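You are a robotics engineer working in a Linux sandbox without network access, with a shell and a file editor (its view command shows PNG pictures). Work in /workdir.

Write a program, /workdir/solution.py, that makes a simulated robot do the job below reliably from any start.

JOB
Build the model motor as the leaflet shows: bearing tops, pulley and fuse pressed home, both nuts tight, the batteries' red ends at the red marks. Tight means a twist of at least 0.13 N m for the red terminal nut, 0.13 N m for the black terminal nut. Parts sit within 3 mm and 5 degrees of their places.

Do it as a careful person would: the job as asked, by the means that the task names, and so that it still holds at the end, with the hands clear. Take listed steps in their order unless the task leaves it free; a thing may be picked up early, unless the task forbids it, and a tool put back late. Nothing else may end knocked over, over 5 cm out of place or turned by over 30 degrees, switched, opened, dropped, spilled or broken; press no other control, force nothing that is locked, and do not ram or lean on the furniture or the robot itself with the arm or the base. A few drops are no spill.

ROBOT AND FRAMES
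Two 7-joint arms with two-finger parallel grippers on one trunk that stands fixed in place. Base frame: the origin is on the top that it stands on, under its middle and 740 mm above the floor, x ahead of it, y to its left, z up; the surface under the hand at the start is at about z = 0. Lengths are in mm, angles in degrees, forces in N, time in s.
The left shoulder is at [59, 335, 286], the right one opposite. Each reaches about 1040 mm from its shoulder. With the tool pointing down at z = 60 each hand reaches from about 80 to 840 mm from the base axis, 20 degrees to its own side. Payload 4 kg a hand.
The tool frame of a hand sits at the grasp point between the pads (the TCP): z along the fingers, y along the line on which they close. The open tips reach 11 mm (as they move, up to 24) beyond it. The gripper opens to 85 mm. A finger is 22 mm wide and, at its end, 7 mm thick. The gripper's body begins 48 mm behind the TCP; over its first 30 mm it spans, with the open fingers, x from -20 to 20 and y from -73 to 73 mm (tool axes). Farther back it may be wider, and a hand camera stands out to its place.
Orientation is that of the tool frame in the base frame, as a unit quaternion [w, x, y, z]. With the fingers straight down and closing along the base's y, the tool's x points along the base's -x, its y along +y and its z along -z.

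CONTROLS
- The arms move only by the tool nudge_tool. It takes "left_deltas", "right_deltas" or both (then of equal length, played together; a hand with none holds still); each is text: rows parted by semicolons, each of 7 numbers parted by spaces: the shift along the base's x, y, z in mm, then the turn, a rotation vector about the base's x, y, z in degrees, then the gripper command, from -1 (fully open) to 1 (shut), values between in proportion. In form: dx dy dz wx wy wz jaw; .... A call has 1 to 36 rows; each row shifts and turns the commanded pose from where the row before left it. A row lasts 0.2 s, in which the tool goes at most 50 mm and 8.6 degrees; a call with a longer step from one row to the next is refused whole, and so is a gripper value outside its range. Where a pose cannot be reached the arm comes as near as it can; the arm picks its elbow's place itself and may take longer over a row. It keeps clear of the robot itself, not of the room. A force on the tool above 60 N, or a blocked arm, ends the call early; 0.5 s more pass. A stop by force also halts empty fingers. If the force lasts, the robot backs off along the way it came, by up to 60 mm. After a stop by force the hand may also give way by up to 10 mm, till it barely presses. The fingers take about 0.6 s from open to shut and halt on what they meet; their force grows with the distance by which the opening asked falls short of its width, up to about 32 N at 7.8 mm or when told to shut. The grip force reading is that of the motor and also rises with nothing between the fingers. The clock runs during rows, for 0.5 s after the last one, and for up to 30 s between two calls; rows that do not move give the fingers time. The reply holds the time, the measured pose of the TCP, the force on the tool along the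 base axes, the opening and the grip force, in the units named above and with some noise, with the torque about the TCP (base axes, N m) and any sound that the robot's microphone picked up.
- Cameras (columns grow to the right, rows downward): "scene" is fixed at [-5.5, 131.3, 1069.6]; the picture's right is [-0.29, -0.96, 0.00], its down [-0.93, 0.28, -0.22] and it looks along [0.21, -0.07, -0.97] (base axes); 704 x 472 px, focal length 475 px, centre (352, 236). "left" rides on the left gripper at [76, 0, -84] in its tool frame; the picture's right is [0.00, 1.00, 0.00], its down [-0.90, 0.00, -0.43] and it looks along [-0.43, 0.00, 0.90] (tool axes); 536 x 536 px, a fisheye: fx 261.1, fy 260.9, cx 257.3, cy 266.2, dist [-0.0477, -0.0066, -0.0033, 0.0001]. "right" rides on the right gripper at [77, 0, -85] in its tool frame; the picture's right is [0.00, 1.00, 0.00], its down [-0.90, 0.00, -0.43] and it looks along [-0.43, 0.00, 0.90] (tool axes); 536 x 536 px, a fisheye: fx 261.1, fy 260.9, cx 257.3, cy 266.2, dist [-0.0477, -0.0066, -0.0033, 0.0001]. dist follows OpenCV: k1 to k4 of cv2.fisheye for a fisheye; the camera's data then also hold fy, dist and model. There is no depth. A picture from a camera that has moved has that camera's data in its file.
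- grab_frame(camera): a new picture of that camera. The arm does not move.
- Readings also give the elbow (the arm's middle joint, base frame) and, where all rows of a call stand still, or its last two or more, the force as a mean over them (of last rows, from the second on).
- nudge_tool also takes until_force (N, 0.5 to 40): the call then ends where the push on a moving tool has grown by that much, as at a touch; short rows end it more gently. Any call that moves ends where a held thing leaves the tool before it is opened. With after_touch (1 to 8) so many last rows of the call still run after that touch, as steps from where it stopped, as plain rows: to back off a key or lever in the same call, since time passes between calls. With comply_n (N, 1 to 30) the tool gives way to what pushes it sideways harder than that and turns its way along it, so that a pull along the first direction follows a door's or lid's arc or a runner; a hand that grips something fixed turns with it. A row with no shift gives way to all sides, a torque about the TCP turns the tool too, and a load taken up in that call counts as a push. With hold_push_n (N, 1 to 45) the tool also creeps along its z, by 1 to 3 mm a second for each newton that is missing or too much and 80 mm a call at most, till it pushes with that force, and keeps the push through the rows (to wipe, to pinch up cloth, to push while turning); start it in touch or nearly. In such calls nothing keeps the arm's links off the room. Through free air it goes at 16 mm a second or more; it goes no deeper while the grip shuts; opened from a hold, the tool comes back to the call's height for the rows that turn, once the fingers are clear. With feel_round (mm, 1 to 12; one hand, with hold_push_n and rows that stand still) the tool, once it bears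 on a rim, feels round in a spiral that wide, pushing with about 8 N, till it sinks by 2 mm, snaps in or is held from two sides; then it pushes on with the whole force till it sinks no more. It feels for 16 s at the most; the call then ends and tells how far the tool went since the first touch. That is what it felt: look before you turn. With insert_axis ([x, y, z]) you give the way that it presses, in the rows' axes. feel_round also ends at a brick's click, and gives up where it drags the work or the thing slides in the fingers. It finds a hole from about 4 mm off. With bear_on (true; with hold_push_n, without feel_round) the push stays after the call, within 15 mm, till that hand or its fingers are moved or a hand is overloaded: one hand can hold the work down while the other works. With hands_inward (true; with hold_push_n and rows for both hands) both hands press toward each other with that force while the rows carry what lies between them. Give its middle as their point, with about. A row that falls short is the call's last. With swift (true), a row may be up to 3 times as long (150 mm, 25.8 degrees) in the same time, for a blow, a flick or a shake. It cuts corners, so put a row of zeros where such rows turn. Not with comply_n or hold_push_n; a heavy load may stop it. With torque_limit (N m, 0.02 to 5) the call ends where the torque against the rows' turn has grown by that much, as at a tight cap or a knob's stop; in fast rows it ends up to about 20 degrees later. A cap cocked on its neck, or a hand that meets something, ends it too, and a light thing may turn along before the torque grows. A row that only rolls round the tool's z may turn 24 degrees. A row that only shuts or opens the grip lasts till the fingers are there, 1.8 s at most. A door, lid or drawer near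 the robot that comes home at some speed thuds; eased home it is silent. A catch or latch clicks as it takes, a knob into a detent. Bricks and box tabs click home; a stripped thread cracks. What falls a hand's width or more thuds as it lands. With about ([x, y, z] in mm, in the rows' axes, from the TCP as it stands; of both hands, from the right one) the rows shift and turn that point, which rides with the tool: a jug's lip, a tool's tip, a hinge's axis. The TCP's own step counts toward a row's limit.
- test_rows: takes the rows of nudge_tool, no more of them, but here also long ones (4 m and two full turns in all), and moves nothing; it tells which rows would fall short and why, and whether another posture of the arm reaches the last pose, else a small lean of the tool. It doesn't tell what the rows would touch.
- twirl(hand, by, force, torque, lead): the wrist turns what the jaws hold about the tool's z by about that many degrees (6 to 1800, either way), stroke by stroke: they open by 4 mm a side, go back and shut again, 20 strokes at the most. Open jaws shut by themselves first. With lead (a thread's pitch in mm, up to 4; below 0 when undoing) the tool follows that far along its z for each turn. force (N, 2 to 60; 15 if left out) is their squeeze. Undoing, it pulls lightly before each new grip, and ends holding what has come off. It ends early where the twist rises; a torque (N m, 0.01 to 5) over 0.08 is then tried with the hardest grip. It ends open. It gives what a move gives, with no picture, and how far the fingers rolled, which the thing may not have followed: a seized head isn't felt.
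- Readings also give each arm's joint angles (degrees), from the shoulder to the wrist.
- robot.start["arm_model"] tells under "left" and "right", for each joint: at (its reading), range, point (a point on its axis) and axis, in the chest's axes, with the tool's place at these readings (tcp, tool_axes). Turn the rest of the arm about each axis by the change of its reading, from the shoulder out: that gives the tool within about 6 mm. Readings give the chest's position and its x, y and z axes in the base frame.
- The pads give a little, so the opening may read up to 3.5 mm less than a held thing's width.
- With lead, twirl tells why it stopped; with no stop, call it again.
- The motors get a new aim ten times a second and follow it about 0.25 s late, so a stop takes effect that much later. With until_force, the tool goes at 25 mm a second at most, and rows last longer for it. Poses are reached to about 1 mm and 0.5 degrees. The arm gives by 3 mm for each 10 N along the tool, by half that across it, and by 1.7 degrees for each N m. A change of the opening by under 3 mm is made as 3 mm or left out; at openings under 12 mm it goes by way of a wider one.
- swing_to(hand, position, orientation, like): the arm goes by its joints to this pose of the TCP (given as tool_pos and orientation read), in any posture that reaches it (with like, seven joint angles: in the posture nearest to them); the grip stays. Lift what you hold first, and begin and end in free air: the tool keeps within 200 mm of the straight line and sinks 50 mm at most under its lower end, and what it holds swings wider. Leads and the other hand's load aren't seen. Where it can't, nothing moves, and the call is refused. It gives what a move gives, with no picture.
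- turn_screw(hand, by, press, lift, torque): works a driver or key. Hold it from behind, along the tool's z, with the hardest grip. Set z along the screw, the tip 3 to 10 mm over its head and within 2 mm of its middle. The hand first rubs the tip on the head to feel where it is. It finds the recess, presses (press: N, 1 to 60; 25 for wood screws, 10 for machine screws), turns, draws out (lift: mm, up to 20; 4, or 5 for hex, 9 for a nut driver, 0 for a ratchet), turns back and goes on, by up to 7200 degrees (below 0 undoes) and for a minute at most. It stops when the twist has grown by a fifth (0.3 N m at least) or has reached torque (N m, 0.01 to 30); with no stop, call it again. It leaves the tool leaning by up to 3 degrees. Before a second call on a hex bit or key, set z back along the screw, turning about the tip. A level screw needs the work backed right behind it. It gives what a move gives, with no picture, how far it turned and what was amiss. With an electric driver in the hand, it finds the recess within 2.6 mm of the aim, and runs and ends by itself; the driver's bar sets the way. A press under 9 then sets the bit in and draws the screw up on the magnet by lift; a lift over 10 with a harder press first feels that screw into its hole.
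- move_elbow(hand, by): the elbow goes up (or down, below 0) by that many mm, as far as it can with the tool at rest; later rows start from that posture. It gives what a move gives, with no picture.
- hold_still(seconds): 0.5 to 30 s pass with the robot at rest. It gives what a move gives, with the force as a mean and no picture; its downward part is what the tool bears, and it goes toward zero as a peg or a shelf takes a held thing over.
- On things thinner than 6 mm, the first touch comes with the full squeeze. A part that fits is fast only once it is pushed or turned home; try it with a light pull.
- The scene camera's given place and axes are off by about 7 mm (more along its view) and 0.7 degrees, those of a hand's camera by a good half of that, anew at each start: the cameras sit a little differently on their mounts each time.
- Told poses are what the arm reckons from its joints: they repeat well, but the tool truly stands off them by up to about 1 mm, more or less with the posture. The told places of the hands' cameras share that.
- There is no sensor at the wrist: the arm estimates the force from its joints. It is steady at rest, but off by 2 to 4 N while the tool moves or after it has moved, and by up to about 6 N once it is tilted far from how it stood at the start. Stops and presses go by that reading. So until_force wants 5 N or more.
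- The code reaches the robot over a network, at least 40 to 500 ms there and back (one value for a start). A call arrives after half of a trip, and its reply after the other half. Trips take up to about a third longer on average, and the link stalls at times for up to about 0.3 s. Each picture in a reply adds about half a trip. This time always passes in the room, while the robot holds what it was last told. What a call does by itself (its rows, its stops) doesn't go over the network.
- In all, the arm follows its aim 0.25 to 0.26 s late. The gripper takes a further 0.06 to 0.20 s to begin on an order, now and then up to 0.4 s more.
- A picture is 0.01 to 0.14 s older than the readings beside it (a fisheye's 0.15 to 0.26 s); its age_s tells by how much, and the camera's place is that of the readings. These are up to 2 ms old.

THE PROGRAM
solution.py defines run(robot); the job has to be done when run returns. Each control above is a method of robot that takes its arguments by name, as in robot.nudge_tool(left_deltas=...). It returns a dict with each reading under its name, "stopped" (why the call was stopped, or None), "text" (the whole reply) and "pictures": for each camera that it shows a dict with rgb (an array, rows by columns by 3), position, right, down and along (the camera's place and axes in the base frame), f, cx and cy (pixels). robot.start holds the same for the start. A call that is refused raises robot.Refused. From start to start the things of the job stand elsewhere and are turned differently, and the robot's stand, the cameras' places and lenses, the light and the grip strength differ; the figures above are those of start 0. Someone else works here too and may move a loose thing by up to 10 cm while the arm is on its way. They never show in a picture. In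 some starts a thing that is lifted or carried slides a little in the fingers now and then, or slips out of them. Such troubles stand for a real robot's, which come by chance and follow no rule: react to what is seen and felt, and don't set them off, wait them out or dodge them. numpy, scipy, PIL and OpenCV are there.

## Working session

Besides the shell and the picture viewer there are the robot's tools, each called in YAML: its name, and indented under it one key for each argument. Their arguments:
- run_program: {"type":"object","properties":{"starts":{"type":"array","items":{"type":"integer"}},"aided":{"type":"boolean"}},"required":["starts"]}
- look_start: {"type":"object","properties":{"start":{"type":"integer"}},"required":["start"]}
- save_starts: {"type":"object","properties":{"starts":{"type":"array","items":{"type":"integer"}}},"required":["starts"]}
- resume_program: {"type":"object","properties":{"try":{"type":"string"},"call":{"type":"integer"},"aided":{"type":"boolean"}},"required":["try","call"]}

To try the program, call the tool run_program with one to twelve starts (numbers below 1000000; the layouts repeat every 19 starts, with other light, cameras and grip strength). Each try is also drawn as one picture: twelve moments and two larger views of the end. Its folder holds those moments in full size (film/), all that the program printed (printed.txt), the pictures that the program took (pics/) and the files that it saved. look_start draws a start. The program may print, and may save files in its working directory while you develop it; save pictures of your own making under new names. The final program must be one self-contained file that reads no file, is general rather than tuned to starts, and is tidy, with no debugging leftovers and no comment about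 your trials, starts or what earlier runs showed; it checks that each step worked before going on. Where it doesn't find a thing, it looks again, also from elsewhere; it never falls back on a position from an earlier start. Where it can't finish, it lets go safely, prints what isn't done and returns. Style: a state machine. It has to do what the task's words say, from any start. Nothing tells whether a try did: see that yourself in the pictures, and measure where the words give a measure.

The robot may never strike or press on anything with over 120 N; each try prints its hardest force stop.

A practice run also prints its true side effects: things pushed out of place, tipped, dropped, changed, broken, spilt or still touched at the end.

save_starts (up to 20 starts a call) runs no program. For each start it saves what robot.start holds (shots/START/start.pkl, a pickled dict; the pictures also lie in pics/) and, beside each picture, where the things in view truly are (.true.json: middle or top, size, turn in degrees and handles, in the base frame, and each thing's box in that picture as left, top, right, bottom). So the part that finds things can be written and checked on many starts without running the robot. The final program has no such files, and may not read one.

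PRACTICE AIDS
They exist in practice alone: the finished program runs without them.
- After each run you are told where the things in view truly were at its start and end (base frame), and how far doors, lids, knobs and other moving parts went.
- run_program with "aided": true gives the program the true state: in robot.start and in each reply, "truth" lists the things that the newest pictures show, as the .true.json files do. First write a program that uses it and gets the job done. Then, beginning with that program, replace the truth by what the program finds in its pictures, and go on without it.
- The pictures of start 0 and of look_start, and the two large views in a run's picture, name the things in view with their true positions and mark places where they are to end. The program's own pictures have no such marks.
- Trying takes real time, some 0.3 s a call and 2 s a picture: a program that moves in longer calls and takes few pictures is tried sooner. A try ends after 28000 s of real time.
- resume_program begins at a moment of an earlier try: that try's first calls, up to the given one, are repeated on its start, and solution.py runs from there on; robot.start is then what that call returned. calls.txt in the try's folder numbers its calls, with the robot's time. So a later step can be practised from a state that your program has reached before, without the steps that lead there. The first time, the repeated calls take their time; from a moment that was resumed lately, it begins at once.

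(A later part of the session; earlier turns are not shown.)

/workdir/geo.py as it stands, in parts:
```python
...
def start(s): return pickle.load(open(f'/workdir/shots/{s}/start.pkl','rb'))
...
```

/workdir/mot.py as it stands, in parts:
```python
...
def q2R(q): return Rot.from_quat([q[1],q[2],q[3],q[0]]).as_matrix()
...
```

View /workdir/tmp/a.jpg

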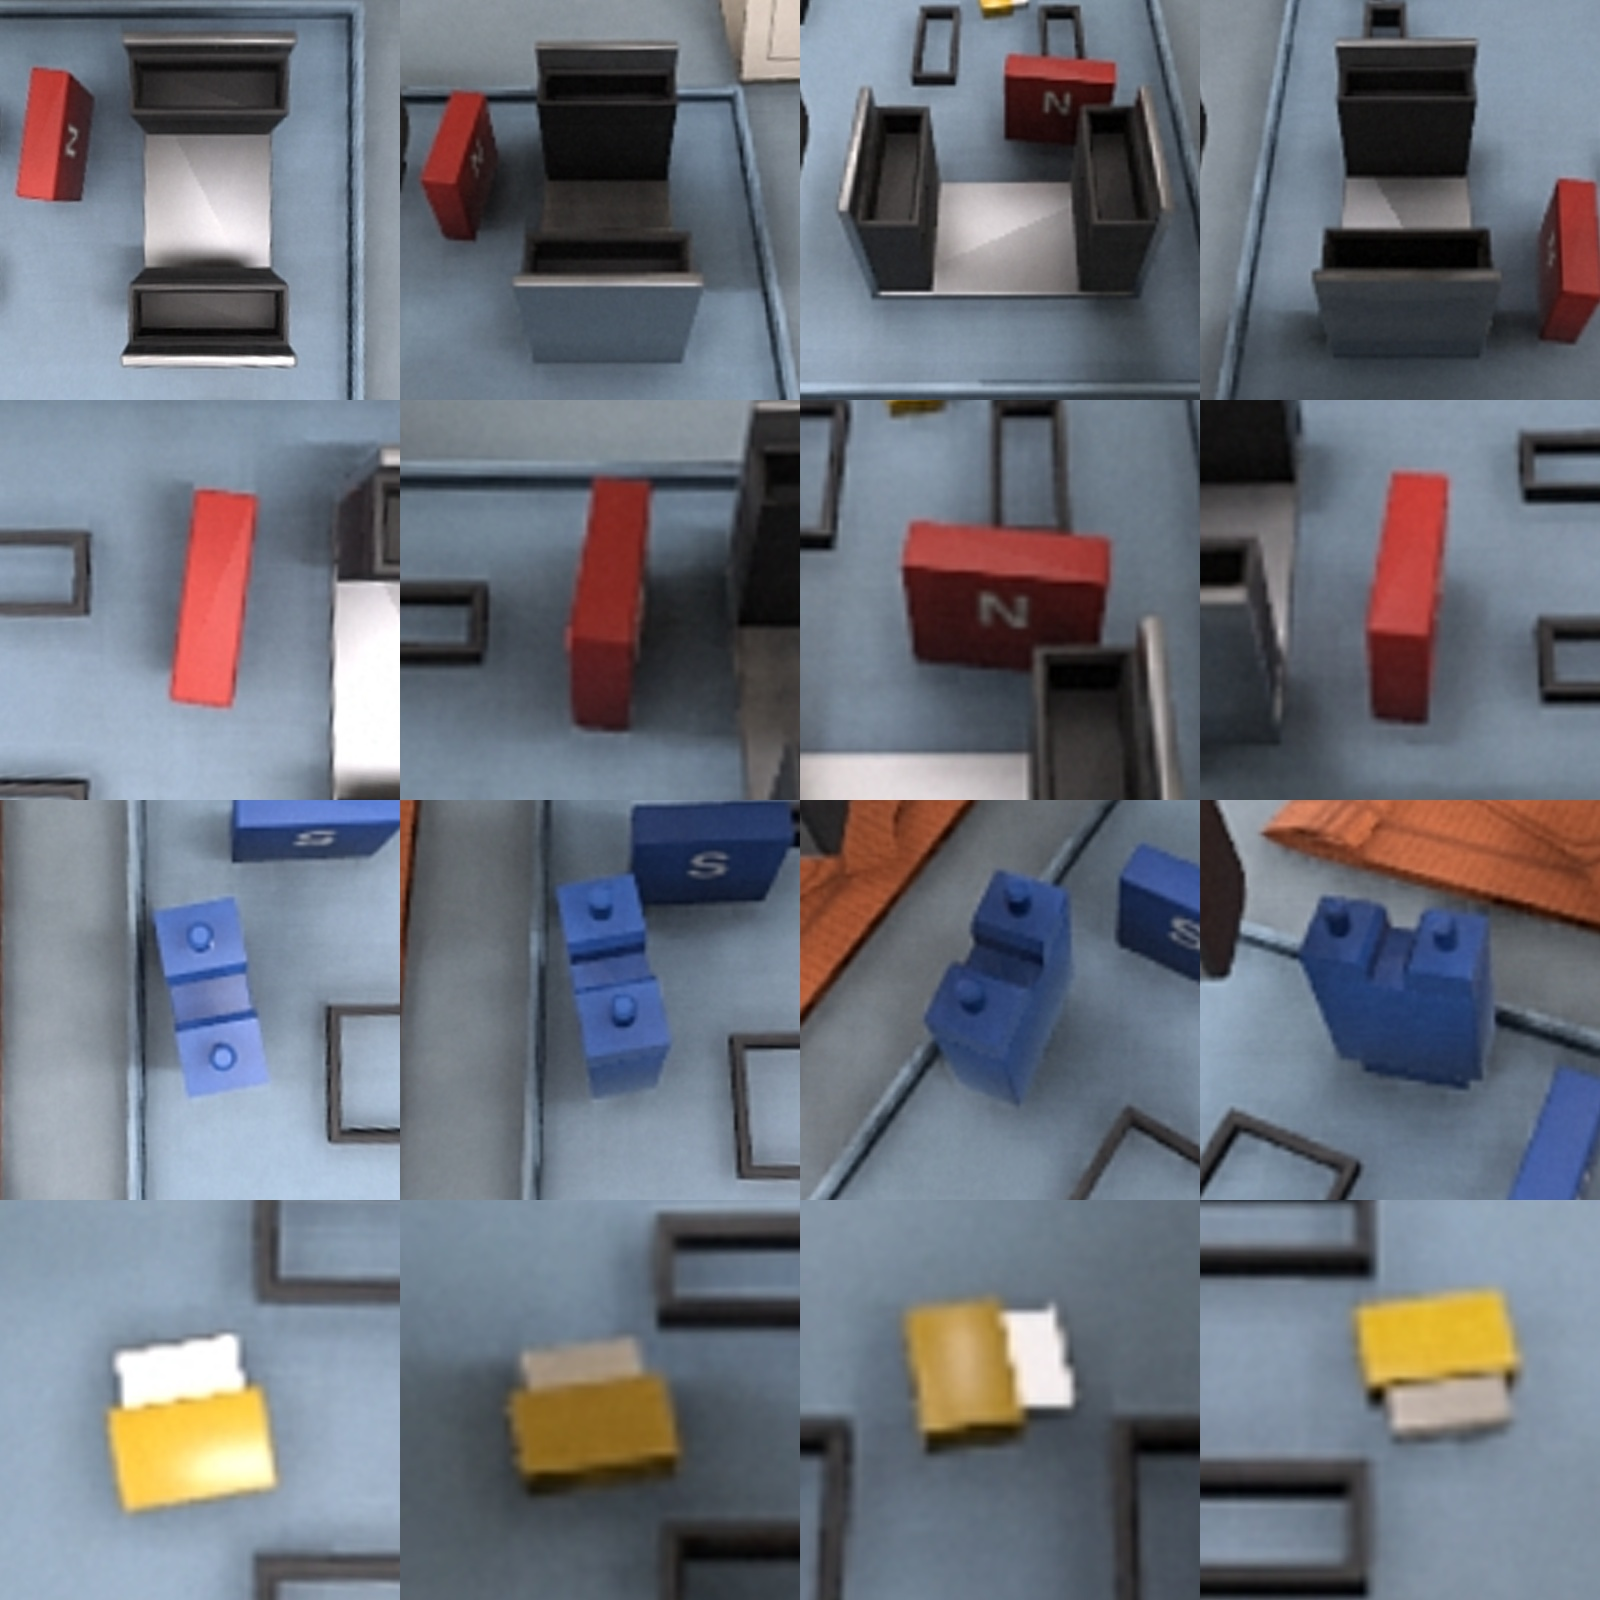

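View /workdir/tmp/b.jpg

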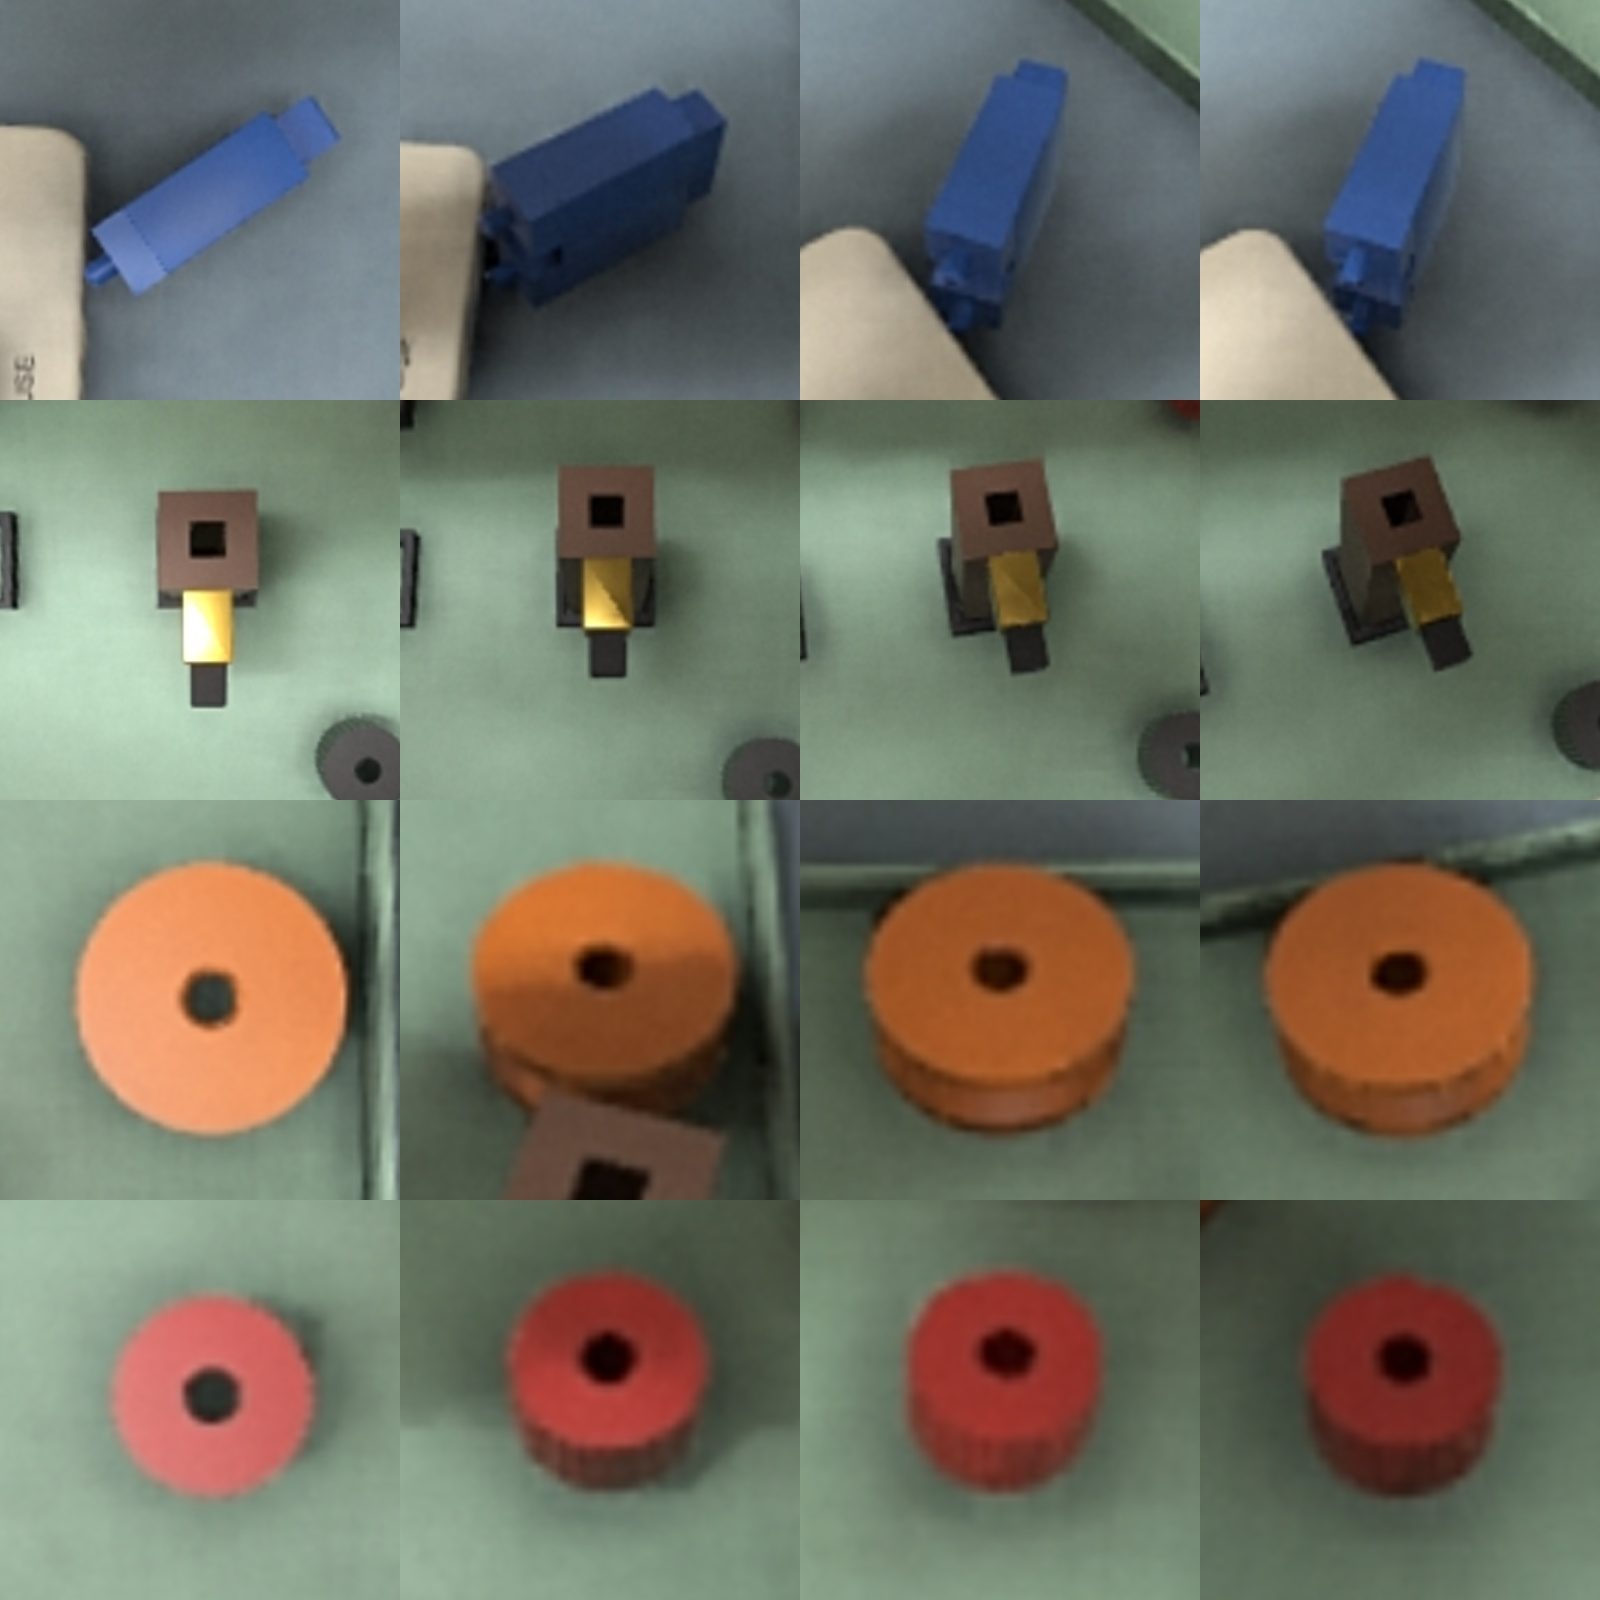

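View /workdir/tmp/c.jpg

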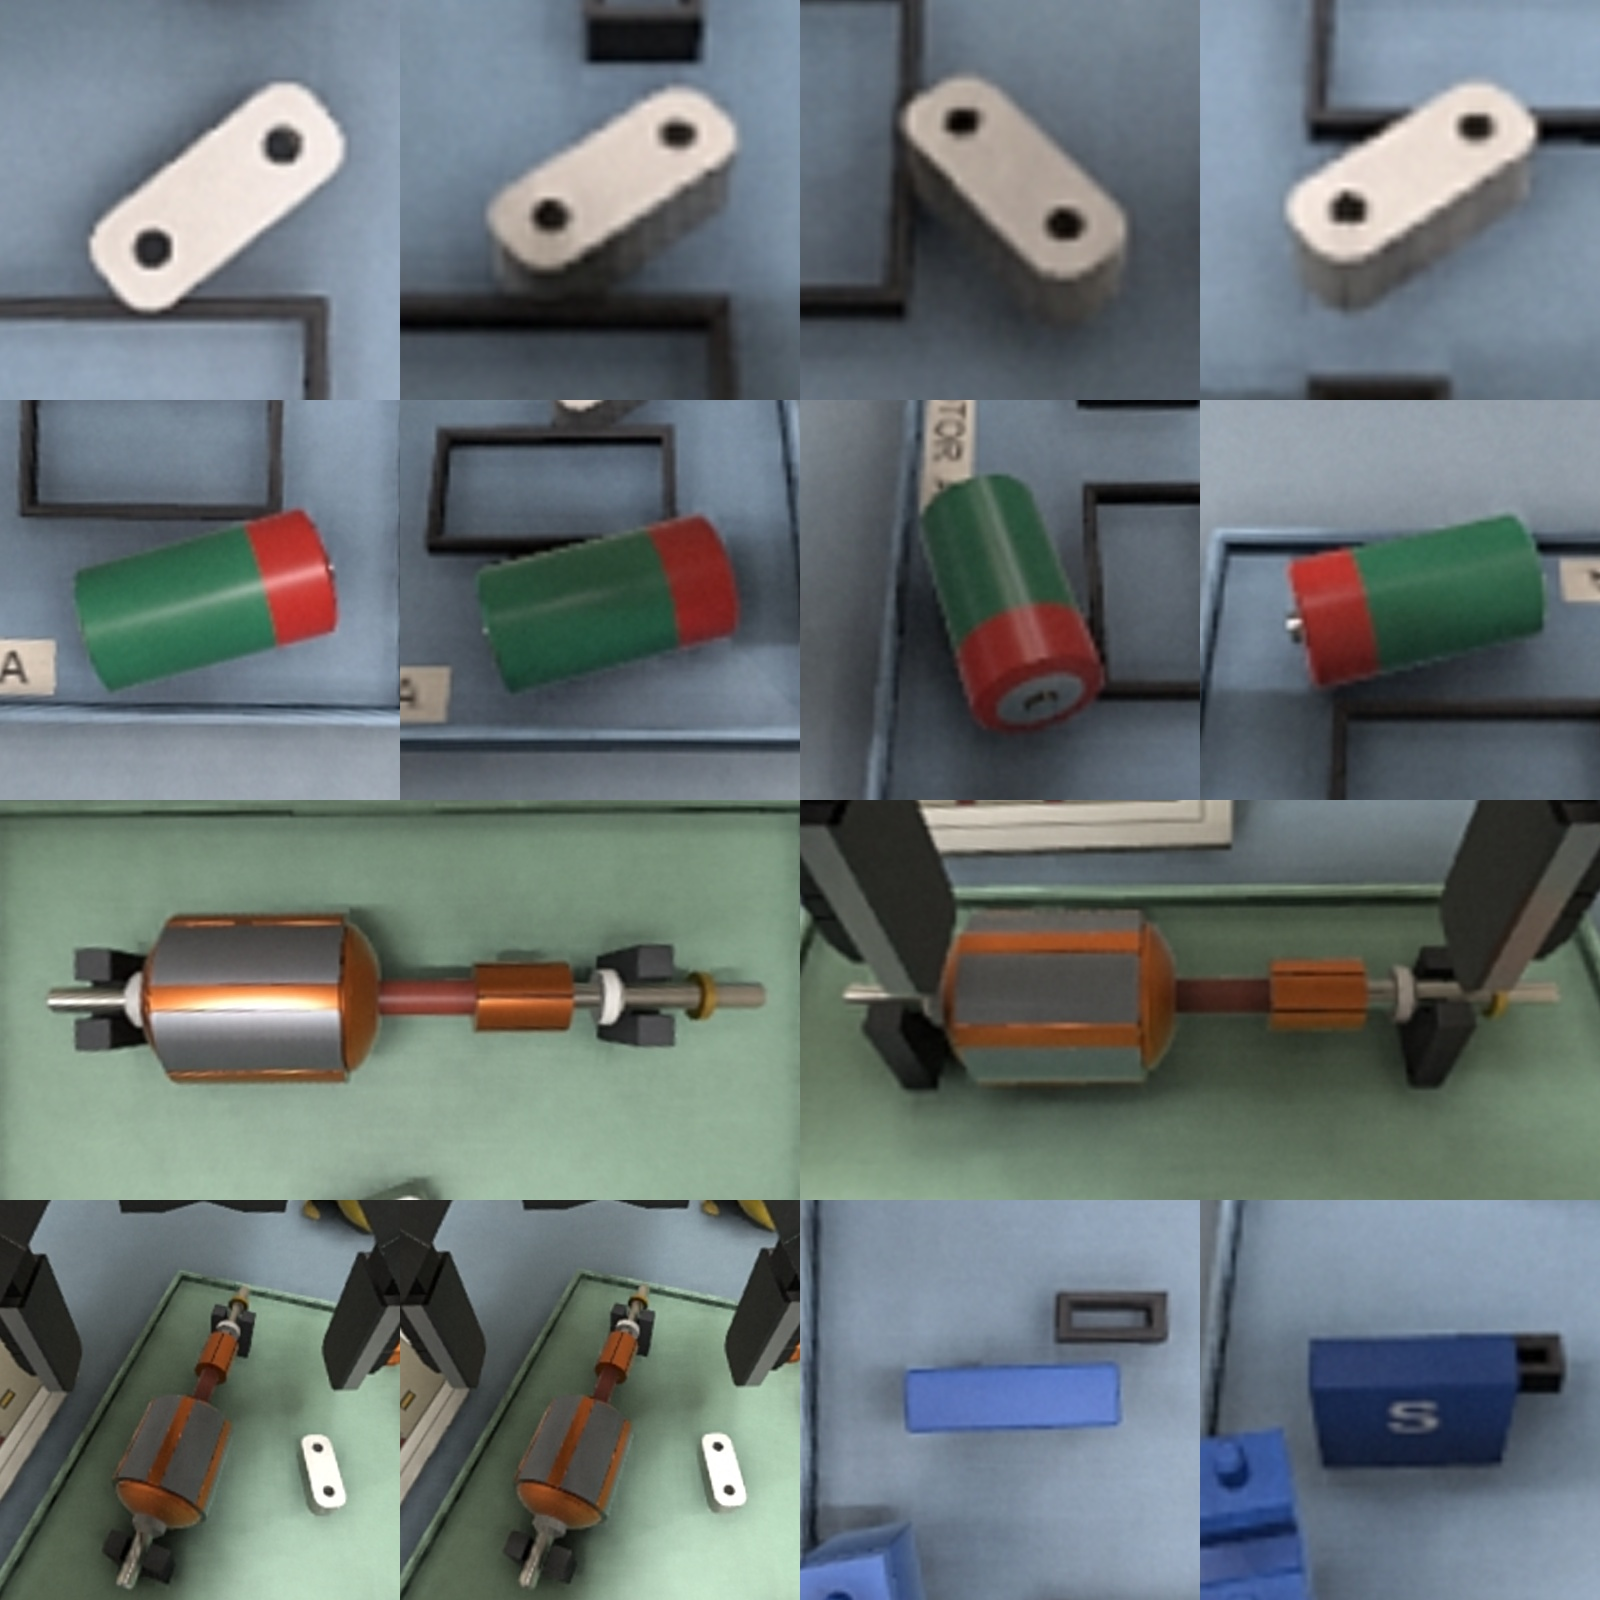

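```bash
cd /workdir; cat > tmp/k1.py <<'EOF'
import sys; sys.path.insert(0,'/workdir')
from geo import *
from mot import *
import glob
np.set_printoptions(precision=2,suppress=True,linewidth=150)
def fk(m,q):
    R=np.eye(3);t=np.zeros(3);pts=[];axs=[]
    for i in range(7):
        a=np.array(m['axis'][i]);a/=np.linalg.norm(a);p=np.array(m['point'][i])
        pts.append(R@p+t);axs.append(R@a)
        Ri=Rot.from_rotvec(a*np.radians(q[i]-m['at'][i])).as_matrix()
        t=t+R@(p-Ri@p);R=R@Ri
    return R@np.array(m['tcp'])+t,R@np.array(m['tool_axes']).T,np.array(pts),np.array(axs)
d=start(17)
for h in ('left','right'):
    m=d['arm_model'][h]
    p,R,pts,axs=fk(m,np.zeros(7)); print(h,p,R,pts,axs,sep='\n')
for f in sorted(glob.glob('runs/005_start17/*.pkl'))[::6]:
    p=pickle.load(open(f,'rb')); P,R,_,_=fk(d['arm_model'][p['hand']],p['j'])
    Rm=q2R(p['q'])
    print(P+d['chest position']-p['tcp'],np.degrees(Rot.from_matrix(R@Rm.T).magnitude()).round(2),p['hand'],Rm.T@(p['position']-p['tcp']),(Rm.T@p['along']).round(3)*100)
for s in range(19):
    d=start(s);print(s,d['left_joint angles'],d['right_joint angles'],d['chest position'])
EOF
python3 tmp/k1.py
```

```text
left
[  59.86  328.72 1044.64]
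[[-1.  0. -0.]
 [-0. -1. -0.]
 [-0. -0.  1.]]
[[  60.    330.   -128.3 ]
 [  59.97  335.33   -0.  ]
 [  60.01  341.71  210.45]
 [  59.96  335.34  420.78]
 [  59.94  328.94  629.21]
 [  59.94  328.76  735.14]
 [  59.92  328.69  902.54]]
[[ 0.  0. -1.]
 [-0.  1.  0.]
 [ 0.  0.  1.]
 [-0.  1. -0.]
 [-0. -0.  1.]
 [-0.  1.  0.]
 [-0. -0.  1.]]
right
[  59.99 -328.66 1044.68]
[[-1.  0.  0.]
 [-0. -1.  0.]
 [ 0.  0.  1.]]
[[  60.   -330.   -128.3 ]
 [  59.95 -335.41   -0.  ]
 [  59.99 -341.71  210.48]
 [  59.99 -335.32  420.87]
 [  59.99 -328.93  629.3 ]
 [  59.99 -328.8   735.18]
 [  59.93 -328.62  902.68]]
[[ 0.  0.  1.]
 [ 0.  1.  0.]
 [ 0. -0. -1.]
 [ 0.  1. -0.]
 [ 0. -0. -1.]
 [-0.  1. -0.]
 [-0. -0. -1.]]
[-0.09  0.58  0.44] 0.06 right [ 76.31  -0.11 -85.25] [-42.9  -0.   90.3]
[ 0.4  -0.26  0.22] 0.11 left [ 77.22   0.14 -85.29] [-43.1  -0.1  90.3]
[-0.41 -0.58  0.21] 0.06 left [ 76.56  -0.53 -84.83] [-43.    0.1  90.3]
[ 0.54 -0.42 -0.06] 0.15 right [ 76.19  -0.29 -85.45] [-42.9   0.   90.3]
[-0.06 -0.22 -0.02] 0.12 left [ 77.4   -0.52 -85.3 ] [-43.    0.2  90.3]
[-0.1  -0.29 -0.  ] 0.05 left [ 76.7   -0.32 -85.7 ] [-43.    0.1  90.3]
[-0.34  0.4  -0.22] 0.12 right [ 76.19   0.09 -85.31] [-42.8   0.2  90.4]
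[ 0.3  -0.31 -0.09] 0.06 left [ 76.81  -0.22 -85.34] [-42.9   0.1  90.3]
[0.37 0.28 0.27] 0.12 right [ 76.88   0.38 -85.27] [-43.1   0.   90.3]
[-0.19  0.25  0.07] 0.11 right [ 76.67  -0.36 -85.35] [-43.    0.1  90.3]
[ 0.21 -0.05  0.3 ] 0.09 left [ 76.92  -0.25 -85.44] [-43.    0.2  90.3]
0 [-7.5, 17.7, -40.2, 93.8, 11.9, 72.9, 145.1] [-10.4, 20.3, -46.4, 94.1, 15.3, 72.0, 141.0] [0.0, 0.0, 285.9]
1 [-8.6, 14.3, -39.3, 86.8, 9.0, 82.2, 148.9] [3.3, 17.7, -32.1, 80.2, 9.3, 84.7, 145.0] [-0.1, -0.1, 285.8]
2 [-13.4, 16.5, -43.4, 98.1, 11.9, 70.2, 147.2] [9.8, 23.2, -31.5, 80.7, 12.0, 79.6, 138.5] [0.1, -0.0, 285.8]
3 [39.3, 46.0, 3.7, 34.6, -2.7, 99.5, 142.8] [-2.5, 18.4, 33.8, 97.1, -11.0, 67.7, -140.8] [0.0, 0.2, 285.7]
4 [10.3, 36.2, -30.6, 70.7, 17.9, 77.7, 140.2] [-62.7, 7.7, -8.6, 106.9, 1.2, 65.5, -126.4] [0.0, 0.1, 285.8]
5 [-29.2, 26.6, -59.1, 87.2, 23.1, 79.3, 148.5] [-10.7, 19.1, -45.8, 92.8, 14.2, 74.0, 142.5] [-0.0, -0.0, 285.9]
6 [19.3, 26.6, -22.7, 81.6, 10.4, 73.7, 137.3] [117.2, -30.2, 71.4, 98.9, 28.5, 91.4, 132.3] [-0.1, -0.0, 285.7]
7 [16.7, 35.6, -25.1, 57.6, 14.4, 89.5, 142.2] [-43.9, 41.8, -86.8, 96.1, 42.0, 83.3, 132.2] [0.0, -0.1, 285.9]
8 [26.8, 24.2, -26.5, 89.4, 11.3, 69.0, 124.7] [13.6, 22.7, 50.2, 83.4, -17.4, 82.0, -143.2] [0.0, 0.0, 285.7]
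9 [-3.8, 15.5, -36.4, 83.9, 9.1, 83.7, 147.3] [-32.8, 31.9, -73.2, 81.5, 30.4, 88.7, 141.6] [-0.0, -0.2, 285.7]
10 [-6.0, 16.0, -37.5, 90.9, 10.0, 76.5, 147.1] [-38.6, 35.9, -80.7, 87.6, 35.3, 86.6, 137.5] [0.1, -0.1, 286.1]
11 [2.3, 24.0, -41.5, 81.5, 15.8, 80.4, 136.1] [30.1, 30.3, 61.7, 82.2, -26.6, 83.0, -148.5] [0.0, -0.1, 285.9]
12 [-26.7, 18.8, -39.9, 99.2, 13.1, 66.8, 163.1] [10.9, 20.7, -27.4, 79.7, 9.5, 81.9, 142.0] [0.2, 0.1, 285.8]
13 [26.9, 29.4, -16.1, 78.9, 8.2, 72.8, 136.5] [26.2, 20.3, 56.3, 94.7, -17.6, 74.5, -146.7] [-0.1, 0.2, 285.8]
14 [6.2, 20.9, -29.5, 90.4, 10.7, 71.4, 142.5] [-44.7, 32.6, -83.4, 86.1, 32.3, 89.8, 142.4] [-0.0, 0.0, 286.1]
15 [-10.5, 21.6, -29.8, 91.0, 11.2, 70.4, 158.6] [-30.0, 34.3, -68.1, 89.5, 32.2, 78.3, 138.7] [0.1, -0.0, 285.9]
16 [21.0, 36.7, -21.0, 50.3, 12.4, 94.8, 143.0] [57.4, 26.6, 84.0, 105.1, -27.6, 73.9, -145.8] [0.0, -0.0, 286.1]
17 [6.8, 20.0, -30.2, 84.1, 10.1, 78.6, 142.5] [20.0, 33.1, 52.3, 82.8, -26.3, 76.9, -146.3] [0.0, -0.0, 285.8]
18 [-28.7, 27.7, -59.3, 88.2, 24.2, 78.0, 147.1] [-25.3, 32.4, -62.4, 86.5, 29.0, 78.6, 140.7] [-0.1, -0.0, 285.7]
```

```bash
cd /workdir; mkdir -p src; cat > src/a_geom.py <<'EOF'
import cv2
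import numpy as np
from scipy.spatial.transform import Rotation

# ---------------------------------------------------------------------------
# Geometry: poses are 4 x 4 matrices, lengths are in mm and angles in degrees
# ---------------------------------------------------------------------------

EX, EY, EZ = np.eye(3)


def unit(v):
    v = np.asarray(v, float)
    return v / np.maximum(np.linalg.norm(v, axis=-1, keepdims=True), 1e-12)


def turn(axis, angle):
    return Rotation.from_rotvec(unit(axis) * np.radians(angle)).as_matrix()


def pose(position=(0, 0, 0), rotation=None):
    out = np.eye(4)
    out[:3, 3] = position
    if rotation is not None:
        out[:3, :3] = rotation
    return out


def inverse(frame):
    rotation = frame[:3, :3].T
    return pose(-rotation @ frame[:3, 3], rotation)


def apply(frame, points):
    return np.asarray(points, float) @ frame[:3, :3].T + frame[:3, 3]


def shifted(frame, by):
    return pose(frame[:3, 3] + by, frame[:3, :3])


def twist(vector):
    """The pose given by a shift (mm) and a rotation vector (radians)."""
    return pose(vector[:3], Rotation.from_rotvec(vector[3:]).as_matrix())


def rotvec(rotation):
    return Rotation.from_matrix(rotation).as_rotvec(degrees=True)


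def gap(a, b):
    """Distance and angle between two poses."""
    return (float(np.linalg.norm(a[:3, 3] - b[:3, 3])),
            float(np.linalg.norm(rotvec(a[:3, :3] @ b[:3, :3].T))))


def axes(y, z):
    """The rotation whose z axis is z and whose y axis is nearest to y."""
    z = unit(z)
    x = unit(np.cross(y, z))
    return np.column_stack([x, np.cross(z, x), z])


def downward(yaw, lean=0.0):
    """Tool orientation: fingers down, turned by yaw, leaning away from the camera side."""
    return turn(EZ, yaw) @ turn(EY, -lean) @ np.diag([-1.0, 1.0, -1.0])


def heading(vector):
    return float(np.degrees(np.arctan2(vector[1], vector[0])))


def wrap(angle):
    return (angle + 180.0) % 360.0 - 180.0
EOF
cat > src/b_kin.py <<'EOF'


# ---------------------------------------------------------------------------
# Arm kinematics
# ---------------------------------------------------------------------------

def spin(axis, angles):
    """Rotation matrices about one axis, for an array of angles in radians."""
    k = np.cross(np.eye(3), axis)
    return (np.eye(3) + np.sin(angles)[:, None, None] * k
            + (1 - np.cos(angles))[:, None, None] * (k @ k))


class Kinematics:
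    """Forward and inverse kinematics of one arm, built from the robot's own arm model."""

    def __init__(self, model, chest):
        self.at = np.array(model["at"], float)
        self.limits = np.array(model["range"], float)
        self.points = apply(chest, model["point"])
        self.axes = unit(model["axis"]) @ chest[:3, :3].T
        tool = Rotation.from_matrix(np.array(model["tool_axes"]).T).as_matrix()
        self.tool = chest @ pose(model["tcp"], tool)
        tool, points, directions = (a[0] for a in self.forward(np.zeros((1, 7))))
        self.signs = np.sign(directions[:, 1] + directions[:, 2])
        self.shoulder = np.array([*points[0, :2], points[1, 2]])
        self.upper = points[3, 2] - points[1, 2]
        self.fore = points[5, 2] - points[3, 2]
        self.hand = tool[2, 3] - points[5, 2]
        self.flange = tool[:3, :3]

    def forward(self, joints):
        """Tool poses, joint places and joint axes for rows of joint angles."""
        angles = np.radians(np.atleast_2d(joints) - self.at)
        frame = np.tile(np.eye(4), (len(angles), 1, 1))
        step = frame.copy()
        points, directions = [], []
        for i, (point, axis) in enumerate(zip(self.points, self.axes)):
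            points.append(frame[:, :3, :3] @ point + frame[:, :3, 3])
            directions.append(frame[:, :3, :3] @ axis)
            step[:, :3, :3] = spin(axis, angles[:, i])
            step[:, :3, 3] = point - step[:, :3, :3] @ point
            frame = frame @ step
        return frame @ self.tool, np.stack(points, 1), np.stack(directions, 1)

    def postures(self, tools, swivels):
        """Joint angles for tool poses, the elbow swung out of the vertical plane by swivels.

        A pose that is out of reach gives NaN."""
        tools = np.asarray(tools).reshape(-1, 4, 4)
        swivels = np.radians(np.broadcast_to(swivels, len(tools)))[:, None]
        reach = tools[:, :3, 3] - self.hand * tools[:, :3, 2] - self.shoulder
        length = np.linalg.norm(reach, axis=1, keepdims=True)
        line = reach / length
        along = (self.upper ** 2 - self.fore ** 2 + length ** 2) / (2 * length)
        height = np.sqrt(np.maximum(self.upper ** 2 - along ** 2, 1.0))
        side = unit(np.cross(line, EZ))
        up = np.cross(side, line)
        elbow = along * line + height * (np.cos(swivels) * up + np.sin(swivels) * side)
        q1 = np.arctan2(elbow[:, 1], elbow[:, 0])
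        q2 = np.arctan2(np.hypot(elbow[:, 0], elbow[:, 1]), elbow[:, 2])
        frame = spin(EZ, q1) @ spin(EY, q2)
        fore = np.einsum("nji,nj->ni", frame, reach - elbow)
        q3 = np.arctan2(fore[:, 1], fore[:, 0])
        q4 = np.arctan2(np.hypot(fore[:, 0], fore[:, 1]), fore[:, 2])
        frame = frame @ spin(EZ, q3) @ spin(EY, q4)
        wrist = frame.transpose(0, 2, 1) @ tools[:, :3, :3] @ self.flange.T
        flip = np.where(wrist[:, 0, 2] < -0.5 * np.abs(wrist[:, 1, 2]), -1.0, 1.0)
        q5 = np.arctan2(flip * wrist[:, 1, 2], flip * wrist[:, 0, 2])
        q6 = flip * np.arccos(np.clip(wrist[:, 2, 2], -1, 1))
        q7 = np.arctan2(flip * wrist[:, 2, 1], -flip * wrist[:, 2, 0])
        joints = np.degrees(np.stack([q1, q2, q3, q4, q5, q6, q7], 1)) * self.signs
        joints, error = self.follow(joints, tools)
        joints[error > 0.5] = np.nan
        return joints

    def follow(self, joints, tools, rounds=3):
        """Move joints by the least amount that puts the tool at the given poses."""
        joints = np.array(joints, float).reshape(-1, 7)
        tools = np.asarray(tools).reshape(-1, 4, 4)
        for i in range(rounds + 1):
            now, points, directions = self.forward(joints)
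            rotation = Rotation.from_matrix(tools[:, :3, :3] @ now[:, :3, :3].transpose(0, 2, 1))
            error = np.hstack([tools[:, :3, 3] - now[:, :3, 3], 300 * rotation.as_rotvec()])
            if i == rounds:
                break
            lever = now[:, None, :3, 3] - points
            jacobian = np.concatenate([np.cross(directions, lever), 300 * directions], 2)
            normal = jacobian.transpose(0, 2, 1) @ jacobian + 25 * np.eye(6)
            step = (jacobian @ np.linalg.solve(normal, error[..., None]))[..., 0]
            joints += np.clip(np.degrees(step), -20, 20)
        return joints, np.linalg.norm(error, axis=1)

    def slack(self, joints):
        """How far each joint is from the nearer end of its range."""
        return np.minimum(joints - self.limits[:, 0], self.limits[:, 1] - joints)
EOF
cat > lib0.py <<'EOF'
exec(open('/workdir/src/a_geom.py').read()); exec(open('/workdir/src/b_kin.py').read())
import pickle,time
np.set_printoptions(precision=2,suppress=True,linewidth=170)
def kins(st):
    chest=pose(st['chest position'],Rotation.from_matrix(np.array(st['chest axes']).T).as_matrix())
    return {h:Kinematics(st['arm_model'][h],chest) for h in ('left','right')}
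def toolpose(r,h):
    q=r[h+'_orientation']; return pose(r[h+'_tool_pos'],Rotation.from_quat([*q[1:],q[0]]).as_matrix())
def quat(T):
    q=Rotation.from_matrix(T[:3,:3]).as_quat(); return [float(q[3]),*map(float,q[:3])]
EOF
python3 -c "
from lib0 import *
import geo
K=kins(geo.start(17))
for h in K:
    k=K[h]; print(k.signs,k.shoulder,k.upper,k.fore,k.hand)
    t=time.time()
    print(k.postures([pose([300,0,100],downward(y)) for y in (0,90,180,270)],0), k.postures([pose([300,0,100],downward(0))]*3,[-30,30,60]),time.time()-t)
    print(k.postures([pose([60+r,330*np.sign(k.shoulder[1]),15],downward(0)) for r in (230,245,260,700,720,740)],0))
"
cat > solution.py <<'EOF'
import sys
sys.path.insert(0,'/workdir')
from lib0 import *
def run(robot):
    K=kins(robot.start)
    def swing(h,T,sw=0):
        q=K[h].postures(T,sw)[0]; t0=last[0]['time_s']; q0=np.array(last[0][h+'_joint angles'])
        try:
            r=robot.swing_to(hand=h,position=[float(v) for v in T[:3,3]],orientation=quat(T),like=[float(v) for v in q])
        except robot.Refused as e:
            print('refused',e); return
        last[0]=r
        print('swing',h,'dt %.1f'%(r['time_s']-t0),'dq %.0f'%abs(q-q0).max(),np.array(r[h+'_joint angles'])-q,np.round(gap(T,toolpose(r,h)),2),r['stopped'])
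        return r
    last=[robot.start]
    r=swing('right',pose([330,-380,250],downward(180))); print(r['text'][-300:])
    swing('left',pose([330,200,200],downward(0)))
    swing('left',pose([330,200,200],downward(180)))
    swing('left',pose([330,200,200],downward(300)))
    swing('left',pose([330,200,200],downward(0)))
    swing('left',pose([330,200,200],downward(0)),30)
    swing('left',pose([150,-50,200],downward(90,30)),0)
    swing('left',pose([300,550,200],downward(90)),0)
    swing('left',pose([420,0,100],downward(0)),0)
    for i in range(4):
        r=robot.hold_still(seconds=0.5); p=robot.grab_frame(camera='left')['pictures']['left']
        print(r['time_s'],r['left_tool_pos'],r['left_orientation'],p['position'],p['along']*100,r['left_wrist_force'])
    def nud(s,**k):
        t=time.time(); r=robot.nudge_tool(left_deltas=s,**k); last[0]=r
        print(s[:22],'|',r['time_s'],r['left_tool_pos'],r['left_wrist_force'],r['left_gripper_width'],r['left_grasp_force'],r['stopped'],'%.2f'%(time.time()-t)); return r
    for s in ('0.3 0 0','0.3 0 0','0.3 0 0','-0.3 0 0','-0.3 0 0','0 0.5 0','0 0.5 0','0 -1 0','0 0 0','0 0 0'):
        nud(s+' 0 0 0 -1')
    nud('0 0 -30 0 0 0 -1;0 0 -30 0 0 0 -1')
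    for j in (-1,-0.5,0,0.3,0.6,1):
        nud(f'0 0 0 0 0 0 {j}')
        r=nud(';'.join([f'0 0 -2 0 0 0 {j}']*20),until_force=6)
        r=robot.hold_still(seconds=0.5); print('   held',r['left_tool_pos'],r['left_wrist_force'])
        z=r['left_tool_pos'][2]
        nud(f'0 0 {35-z} 0 0 0 {j}')
    print(r['text'])
EOF
```

```text
[-1.  1.  1.  1.  1.  1.  1.] [ 59.87 330.02 285.8 ] 420.77978591579864 314.3565606847352 309.5000326917054
[[  53.78   29.59   -0.02  110.81    0.02   39.6   126.21]
 [  53.79   29.59   -0.02  110.82    0.02   39.6    36.2 ]
 [  53.8    29.59   -0.01  110.81    0.01   39.61  -53.8 ]
 [  53.79   29.6    -0.01  110.8     0.01   39.61 -143.79]] [[  21.2    39.96  -49.23  109.6    39.92   49.3    88.58]
 [  88.17   37.22   50.84  112.1   -38.28   49.2   163.48]
 [ 100.72   55.73   81.59  112.48  -59.89   70.92 -176.  ]] 0.0036649703979492188
[[  -0.3    32.96    0.02  146.81   -0.74    0.23 -178.92]
 [  -0.29   33.06    0.    144.09    0.1     2.86 -179.78]
 [  -0.28   33.3    -0.01  141.38    0.11    5.33 -179.82]
 [  -0.09   71.82   -0.01   35.3     0.01   72.88  180.1 ]
 [  -0.08   77.3    -0.01   22.56    0.     80.15  180.1 ]
 [    nan     nan     nan     nan     nan     nan     nan]]
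[ 1.  1. -1.  1. -1.  1. -1.] [  60.13 -329.98  285.8 ] 420.8722440460842 314.3065971671231 309.50028528962844
[[  53.8    29.57    0.02  110.88   -0.01   39.55  126.21]
 [  53.78   29.57    0.02  110.87   -0.01   39.56 -143.77]
 [  53.79   29.58    0.01  110.85   -0.     39.57  -53.79]
 [  53.8    29.57    0.01  110.86   -0.     39.56   36.19]] [[ 88.21  37.21  50.89 112.17 -38.31  49.17 163.51]
 [ 21.18  39.93 -49.22 109.66  39.91  49.24  88.54]
 [ 10.34  58.77 -78.35 109.32  62.7   70.45  68.38]] 0.0030677318572998047
[[  -0.35   32.99    0.02  146.9    -5.09    0.11 -174.56]
 [  -0.34   33.08    0.01  144.17   -0.11    2.75 -179.56]
 [  -0.32   33.31    0.    141.46   -0.01    5.23 -179.68]
 [  -0.14   71.72    0.01   35.54   -0.01   72.74 -179.88]
 [  -0.13   77.14    0.01   22.92   -0.     79.94 -179.89]
 [    nan     nan     nan     nan     nan     nan     nan]]
```

run_program:
  starts: [17]

```text
start 17: the program crashed; ended at 0 s after 1 calls; force stops 0; side effects: none; picture: runs/006_start17/film.png
truly, at the start (base frame, mm): motor base middle [218.0, 10.0, 34.0], turned 4.0 degrees; steel yoke middle [383.0, 178.0, 28.0], turned -90.0 degrees; red magnet middle [400.0, 221.0, 20.0], turned -7.0 degrees; blue magnet middle [281.0, 309.0, 20.0], turned 92.0 degrees; bearing post middle [242.0, 331.0, 31.0], turned 100.0 degrees; bearing post middle [313.0, -105.0, 16.0], turned 25.0 degrees; wound armature middle [393.0, -282.0, 29.0], turned -98.0 degrees; brush holder middle [253.0, -364.0, 29.0], turned -107.0 degrees; brush holder middle [234.0, -265.0, 29.0], turned -90.0 degrees; fat green battery middle [191.0, 175.0, 18.0], turned -74.0 degrees; fat green battery middle [72.0, 189.0, 13.0], turned -57.0 degrees; bearing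 top middle [254.0, 174.0, 11.0], turned 39.0 degrees; bearing top middle [334.0, -272.0, 11.0], turned -159.0 degrees; orange pulley middle [311.0, -367.0, 12.0], turned -95.0 degrees; red terminal nut middle [286.0, -325.0, 12.0], turned 89.0 degrees; black terminal nut middle [197.0, -299.0, 12.0], turned -23.0 degrees
truly, at the end (base frame, mm): motor base middle [218.0, 10.0, 34.0], turned 4.0 degrees; steel yoke middle [383.0, 178.0, 28.0], turned -90.0 degrees; red magnet middle [400.0, 221.0, 20.0], turned -7.0 degrees; blue magnet middle [281.0, 309.0, 20.0], turned 92.0 degrees; bearing post middle [242.0, 331.0, 31.0], turned 100.0 degrees; bearing post middle [313.0, -105.0, 16.0], turned 25.0 degrees; wound armature middle [393.0, -282.0, 29.0], turned -98.0 degrees; brush holder middle [253.0, -364.0, 29.0], turned -107.0 degrees; brush holder middle [234.0, -265.0, 29.0], turned -90.0 degrees; fat green battery middle [191.0, 175.0, 18.0], turned -74.0 degrees; fat green battery middle [72.0, 189.0, 13.0], turned -57.0 degrees; bearing top middle [254.0, 174.0, 11.0], turned 39.0 degrees; bearing top middle [334.0, -272.0, 11.0], turned -159.0 degrees; orange pulley middle [311.0, -367.0, 12.0], turned -95.0 degrees; red terminal nut middle [286.0, -325.0, 12.0], turned 89.0 degrees; black terminal nut middle [197.0, -299.0, 12.0], turned -23.0 degrees
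refused it found no way there; nothing moved
Traceback (most recent call last):
  File "solution.py", line 16, in run
    r=swing('right',pose([330,-380,250],downward(180))); print(r['text'][-300:])
                                                               ~^^^^^^^^
TypeError: 'NoneType' object is not subscriptable
```

```bash
cd /workdir; python3 - <<'EOF'
s=open('solution.py').read()
s=s.replace("""    r=swing('right',pose([330,-380,250],downward(180))); print(r['text'][-300:])
""","""    swing('right',pose([450,-400,250],downward(0)))
    swing('right',pose([450,-400,250],downward(90)))
    swing('right',pose([450,-400,250],downward(180)))
    swing('right',pose([380,-380,250],downward(180)))
    swing('right',pose([330,-380,250],downward(180)))
    swing('right',pose([330,-380,200],downward(180)))
""").replace("print('refused',e)","print('refused',e,q0,q)")
open('solution.py','w').write(s)
EOF
```

```text
(no output)
```

run_program:
  starts: [17]

```text
start 17: the program ran to its end; ended at 134 s after 57 calls; force stops 0; side effects: none; picture: runs/007_start17/film.png
truly, at the start (base frame, mm): motor base middle [218.0, 10.0, 34.0], turned 4.0 degrees; steel yoke middle [383.0, 178.0, 28.0], turned -90.0 degrees; red magnet middle [400.0, 221.0, 20.0], turned -7.0 degrees; blue magnet middle [281.0, 309.0, 20.0], turned 92.0 degrees; bearing post middle [242.0, 331.0, 31.0], turned 100.0 degrees; bearing post middle [313.0, -105.0, 16.0], turned 25.0 degrees; wound armature middle [393.0, -282.0, 29.0], turned -98.0 degrees; brush holder middle [253.0, -364.0, 29.0], turned -107.0 degrees; brush holder middle [234.0, -265.0, 29.0], turned -90.0 degrees; fat green battery middle [191.0, 175.0, 18.0], turned -74.0 degrees; fat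 green battery middle [72.0, 189.0, 13.0], turned -57.0 degrees; bearing top middle [254.0, 174.0, 11.0], turned 39.0 degrees; bearing top middle [334.0, -272.0, 11.0], turned -159.0 degrees; orange pulley middle [311.0, -367.0, 12.0], turned -95.0 degrees; red terminal nut middle [286.0, -325.0, 12.0], turned 89.0 degrees; black terminal nut middle [197.0, -299.0, 12.0], turned -23.0 degrees
truly, at the end (base frame, mm): motor base middle [218.0, 10.0, 34.0], turned 4.0 degrees; steel yoke middle [383.0, 178.0, 28.0], turned -90.0 degrees; red magnet middle [400.0, 221.0, 20.0], turned -7.0 degrees; blue magnet middle [281.0, 309.0, 20.0], turned 92.0 degrees; bearing post middle [242.0, 331.0, 31.0], turned 100.0 degrees; bearing post middle [313.0, -105.0, 16.0], turned 25.0 degrees; wound armature middle [393.0, -282.0, 29.0], turned -98.0 degrees; brush holder middle [253.0, -364.0, 29.0], turned -107.0 degrees; brush holder middle [234.0, -265.0, 29.0], turned -90.0 degrees; fat green battery middle [191.0, 175.0, 18.0], turned -74.0 degrees; fat green battery middle [72.0, 189.0, 13.0], turned -57.0 degrees; bearing top middle [254.0, 174.0, 11.0], turned 39.0 degrees; bearing top middle [334.0, -272.0, 11.0], turned -159.0 degrees; orange pulley middle [311.0, -367.0, 12.0], turned -95.0 degrees; red terminal nut middle [286.0, -325.0, 12.0], turned 89.0 degrees; black terminal nut middle [197.0, -299.0, 12.0], turned -23.0 degrees
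0.29
0 0 -2 0 0 0 0;0 0 -2  | 117.5 [420.5, -0.1, 22.1] [1.7, 1.1, 0.7] 42.5 0.1 stopped in row 9 (left hand): the force on the tool changed by as much as was asked; the commanded pose now lies on the row's line, as far along as the tool got 0.71
   held [420.7, -0.1, 22.1] [1.8, 1.1, 0.4]
0 0 12.899999999999999 | 119.3 [420.3, 0.3, 35.2] [2.6, -0.4, -1.0] 42.5 0.1 None 0.27
0 0 0 0 0 0 0.3 | 120.2 [420.3, 0.3, 34.9] [2.7, -0.4, -1.0] 30.5 0.0 None 0.28
0 0 -2 0 0 0 0.3;0 0 - | 122.5 [420.4, -0.2, 23.5] [1.3, 0.1, 0.9] 30.5 0.2 stopped in row 8 (left hand): the force on the tool changed by as much as was asked; the commanded pose now lies on the row's line, as far along as the tool got 0.85
   held [420.5, -0.2, 23.5] [1.4, 0.0, 0.6]
0 0 11.5 0 0 0 0.3 | 124.3 [420.1, 0.5, 34.6] [1.4, 1.8, 0.1] 30.5 0.0 None 0.26
0 0 0 0 0 0 0.6 | 125.2 [420.1, 0.5, 34.5] [1.4, 1.9, 0.0] 17.2 0.1 None 0.26
0 0 -2 0 0 0 0.6;0 0 - | 127.4 [420.6, -0.0, 24.0] [1.4, 0.4, 1.8] 17.2 0.1 stopped in row 8 (left hand): the force on the tool changed by as much as was asked; the commanded pose now lies on the row's line, as far along as the tool got 0.57
   held [420.7, -0.1, 24.0] [1.6, 0.4, 1.3]
0 0 11.0 0 0 0 0.6 | 129.2 [420.3, 0.5, 35.2] [2.4, -1.1, -0.1] 17.2 0.1 None 0.25
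0 0 0 0 0 0 1 | 130.1 [420.3, 0.5, 35.1] [2.4, -1.1, -0.2] 0.0 20.2 None 0.30
0 0 -2 0 0 0 1;0 0 -2  | 132.4 [420.4, 0.3, 23.7] [2.0, -1.1, 1.6] 0.0 20.4 stopped in row 9 (left hand): the force on the tool changed by as much as was asked; the commanded pose now lies on the row's line, as far along as the tool got 0.73
   held [420.6, 0.1, 23.7] [2.1, -1.2, 1.2]
0 0 11.3 0 0 0 1 | 134.2 [420.1, 0.4, 35.3] [-0.3, -0.2, -0.4] 0.0 20.3 None 0.28
time_s: 133.5
left_tool_pos: [420.6, 0.1, 23.7]
left_orientation: [0.0, -0.001, 1.0, -0.001]
left_wrist_force: [2.1, -1.2, 1.2]
left_mean force: [2.07, -1.19, 1.29]
left_ft_torque: [0.03, 0.44, 0.12]
left_gripper_width: 0.0
left_grasp_force: 20.4
left_joint angles: [40.7, 45.1, -2.3, 97.5, 2.5, 37.4, 135.5]
left_elbow: [289.0, 140.0, 583.0]
right_tool_pos: [330.5, -379.8, 200.1]
right_orientation: [-0.001, 1.0, 0.0, 0.0]
right_wrist_force: [1.3, 0.2, -0.5]
right_mean force: [1.34, 0.16, -0.54]
right_ft_torque: [-0.03, 0.29, 0.05]
right_gripper_width: 85.2
right_grasp_force: 0.1
right_joint angles: [-13.1, 4.1, -2.4, 124.5, 0.1, 51.4, 10.6]
right_elbow: [88.0, -342.0, 705.9]
chest position: [0.0, -0.0, 285.8]
chest axes: [[1.0, 0.0, 0.0], [0.0, 1.0, 0.0], [0.0, 0.0, 1.0]]
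```

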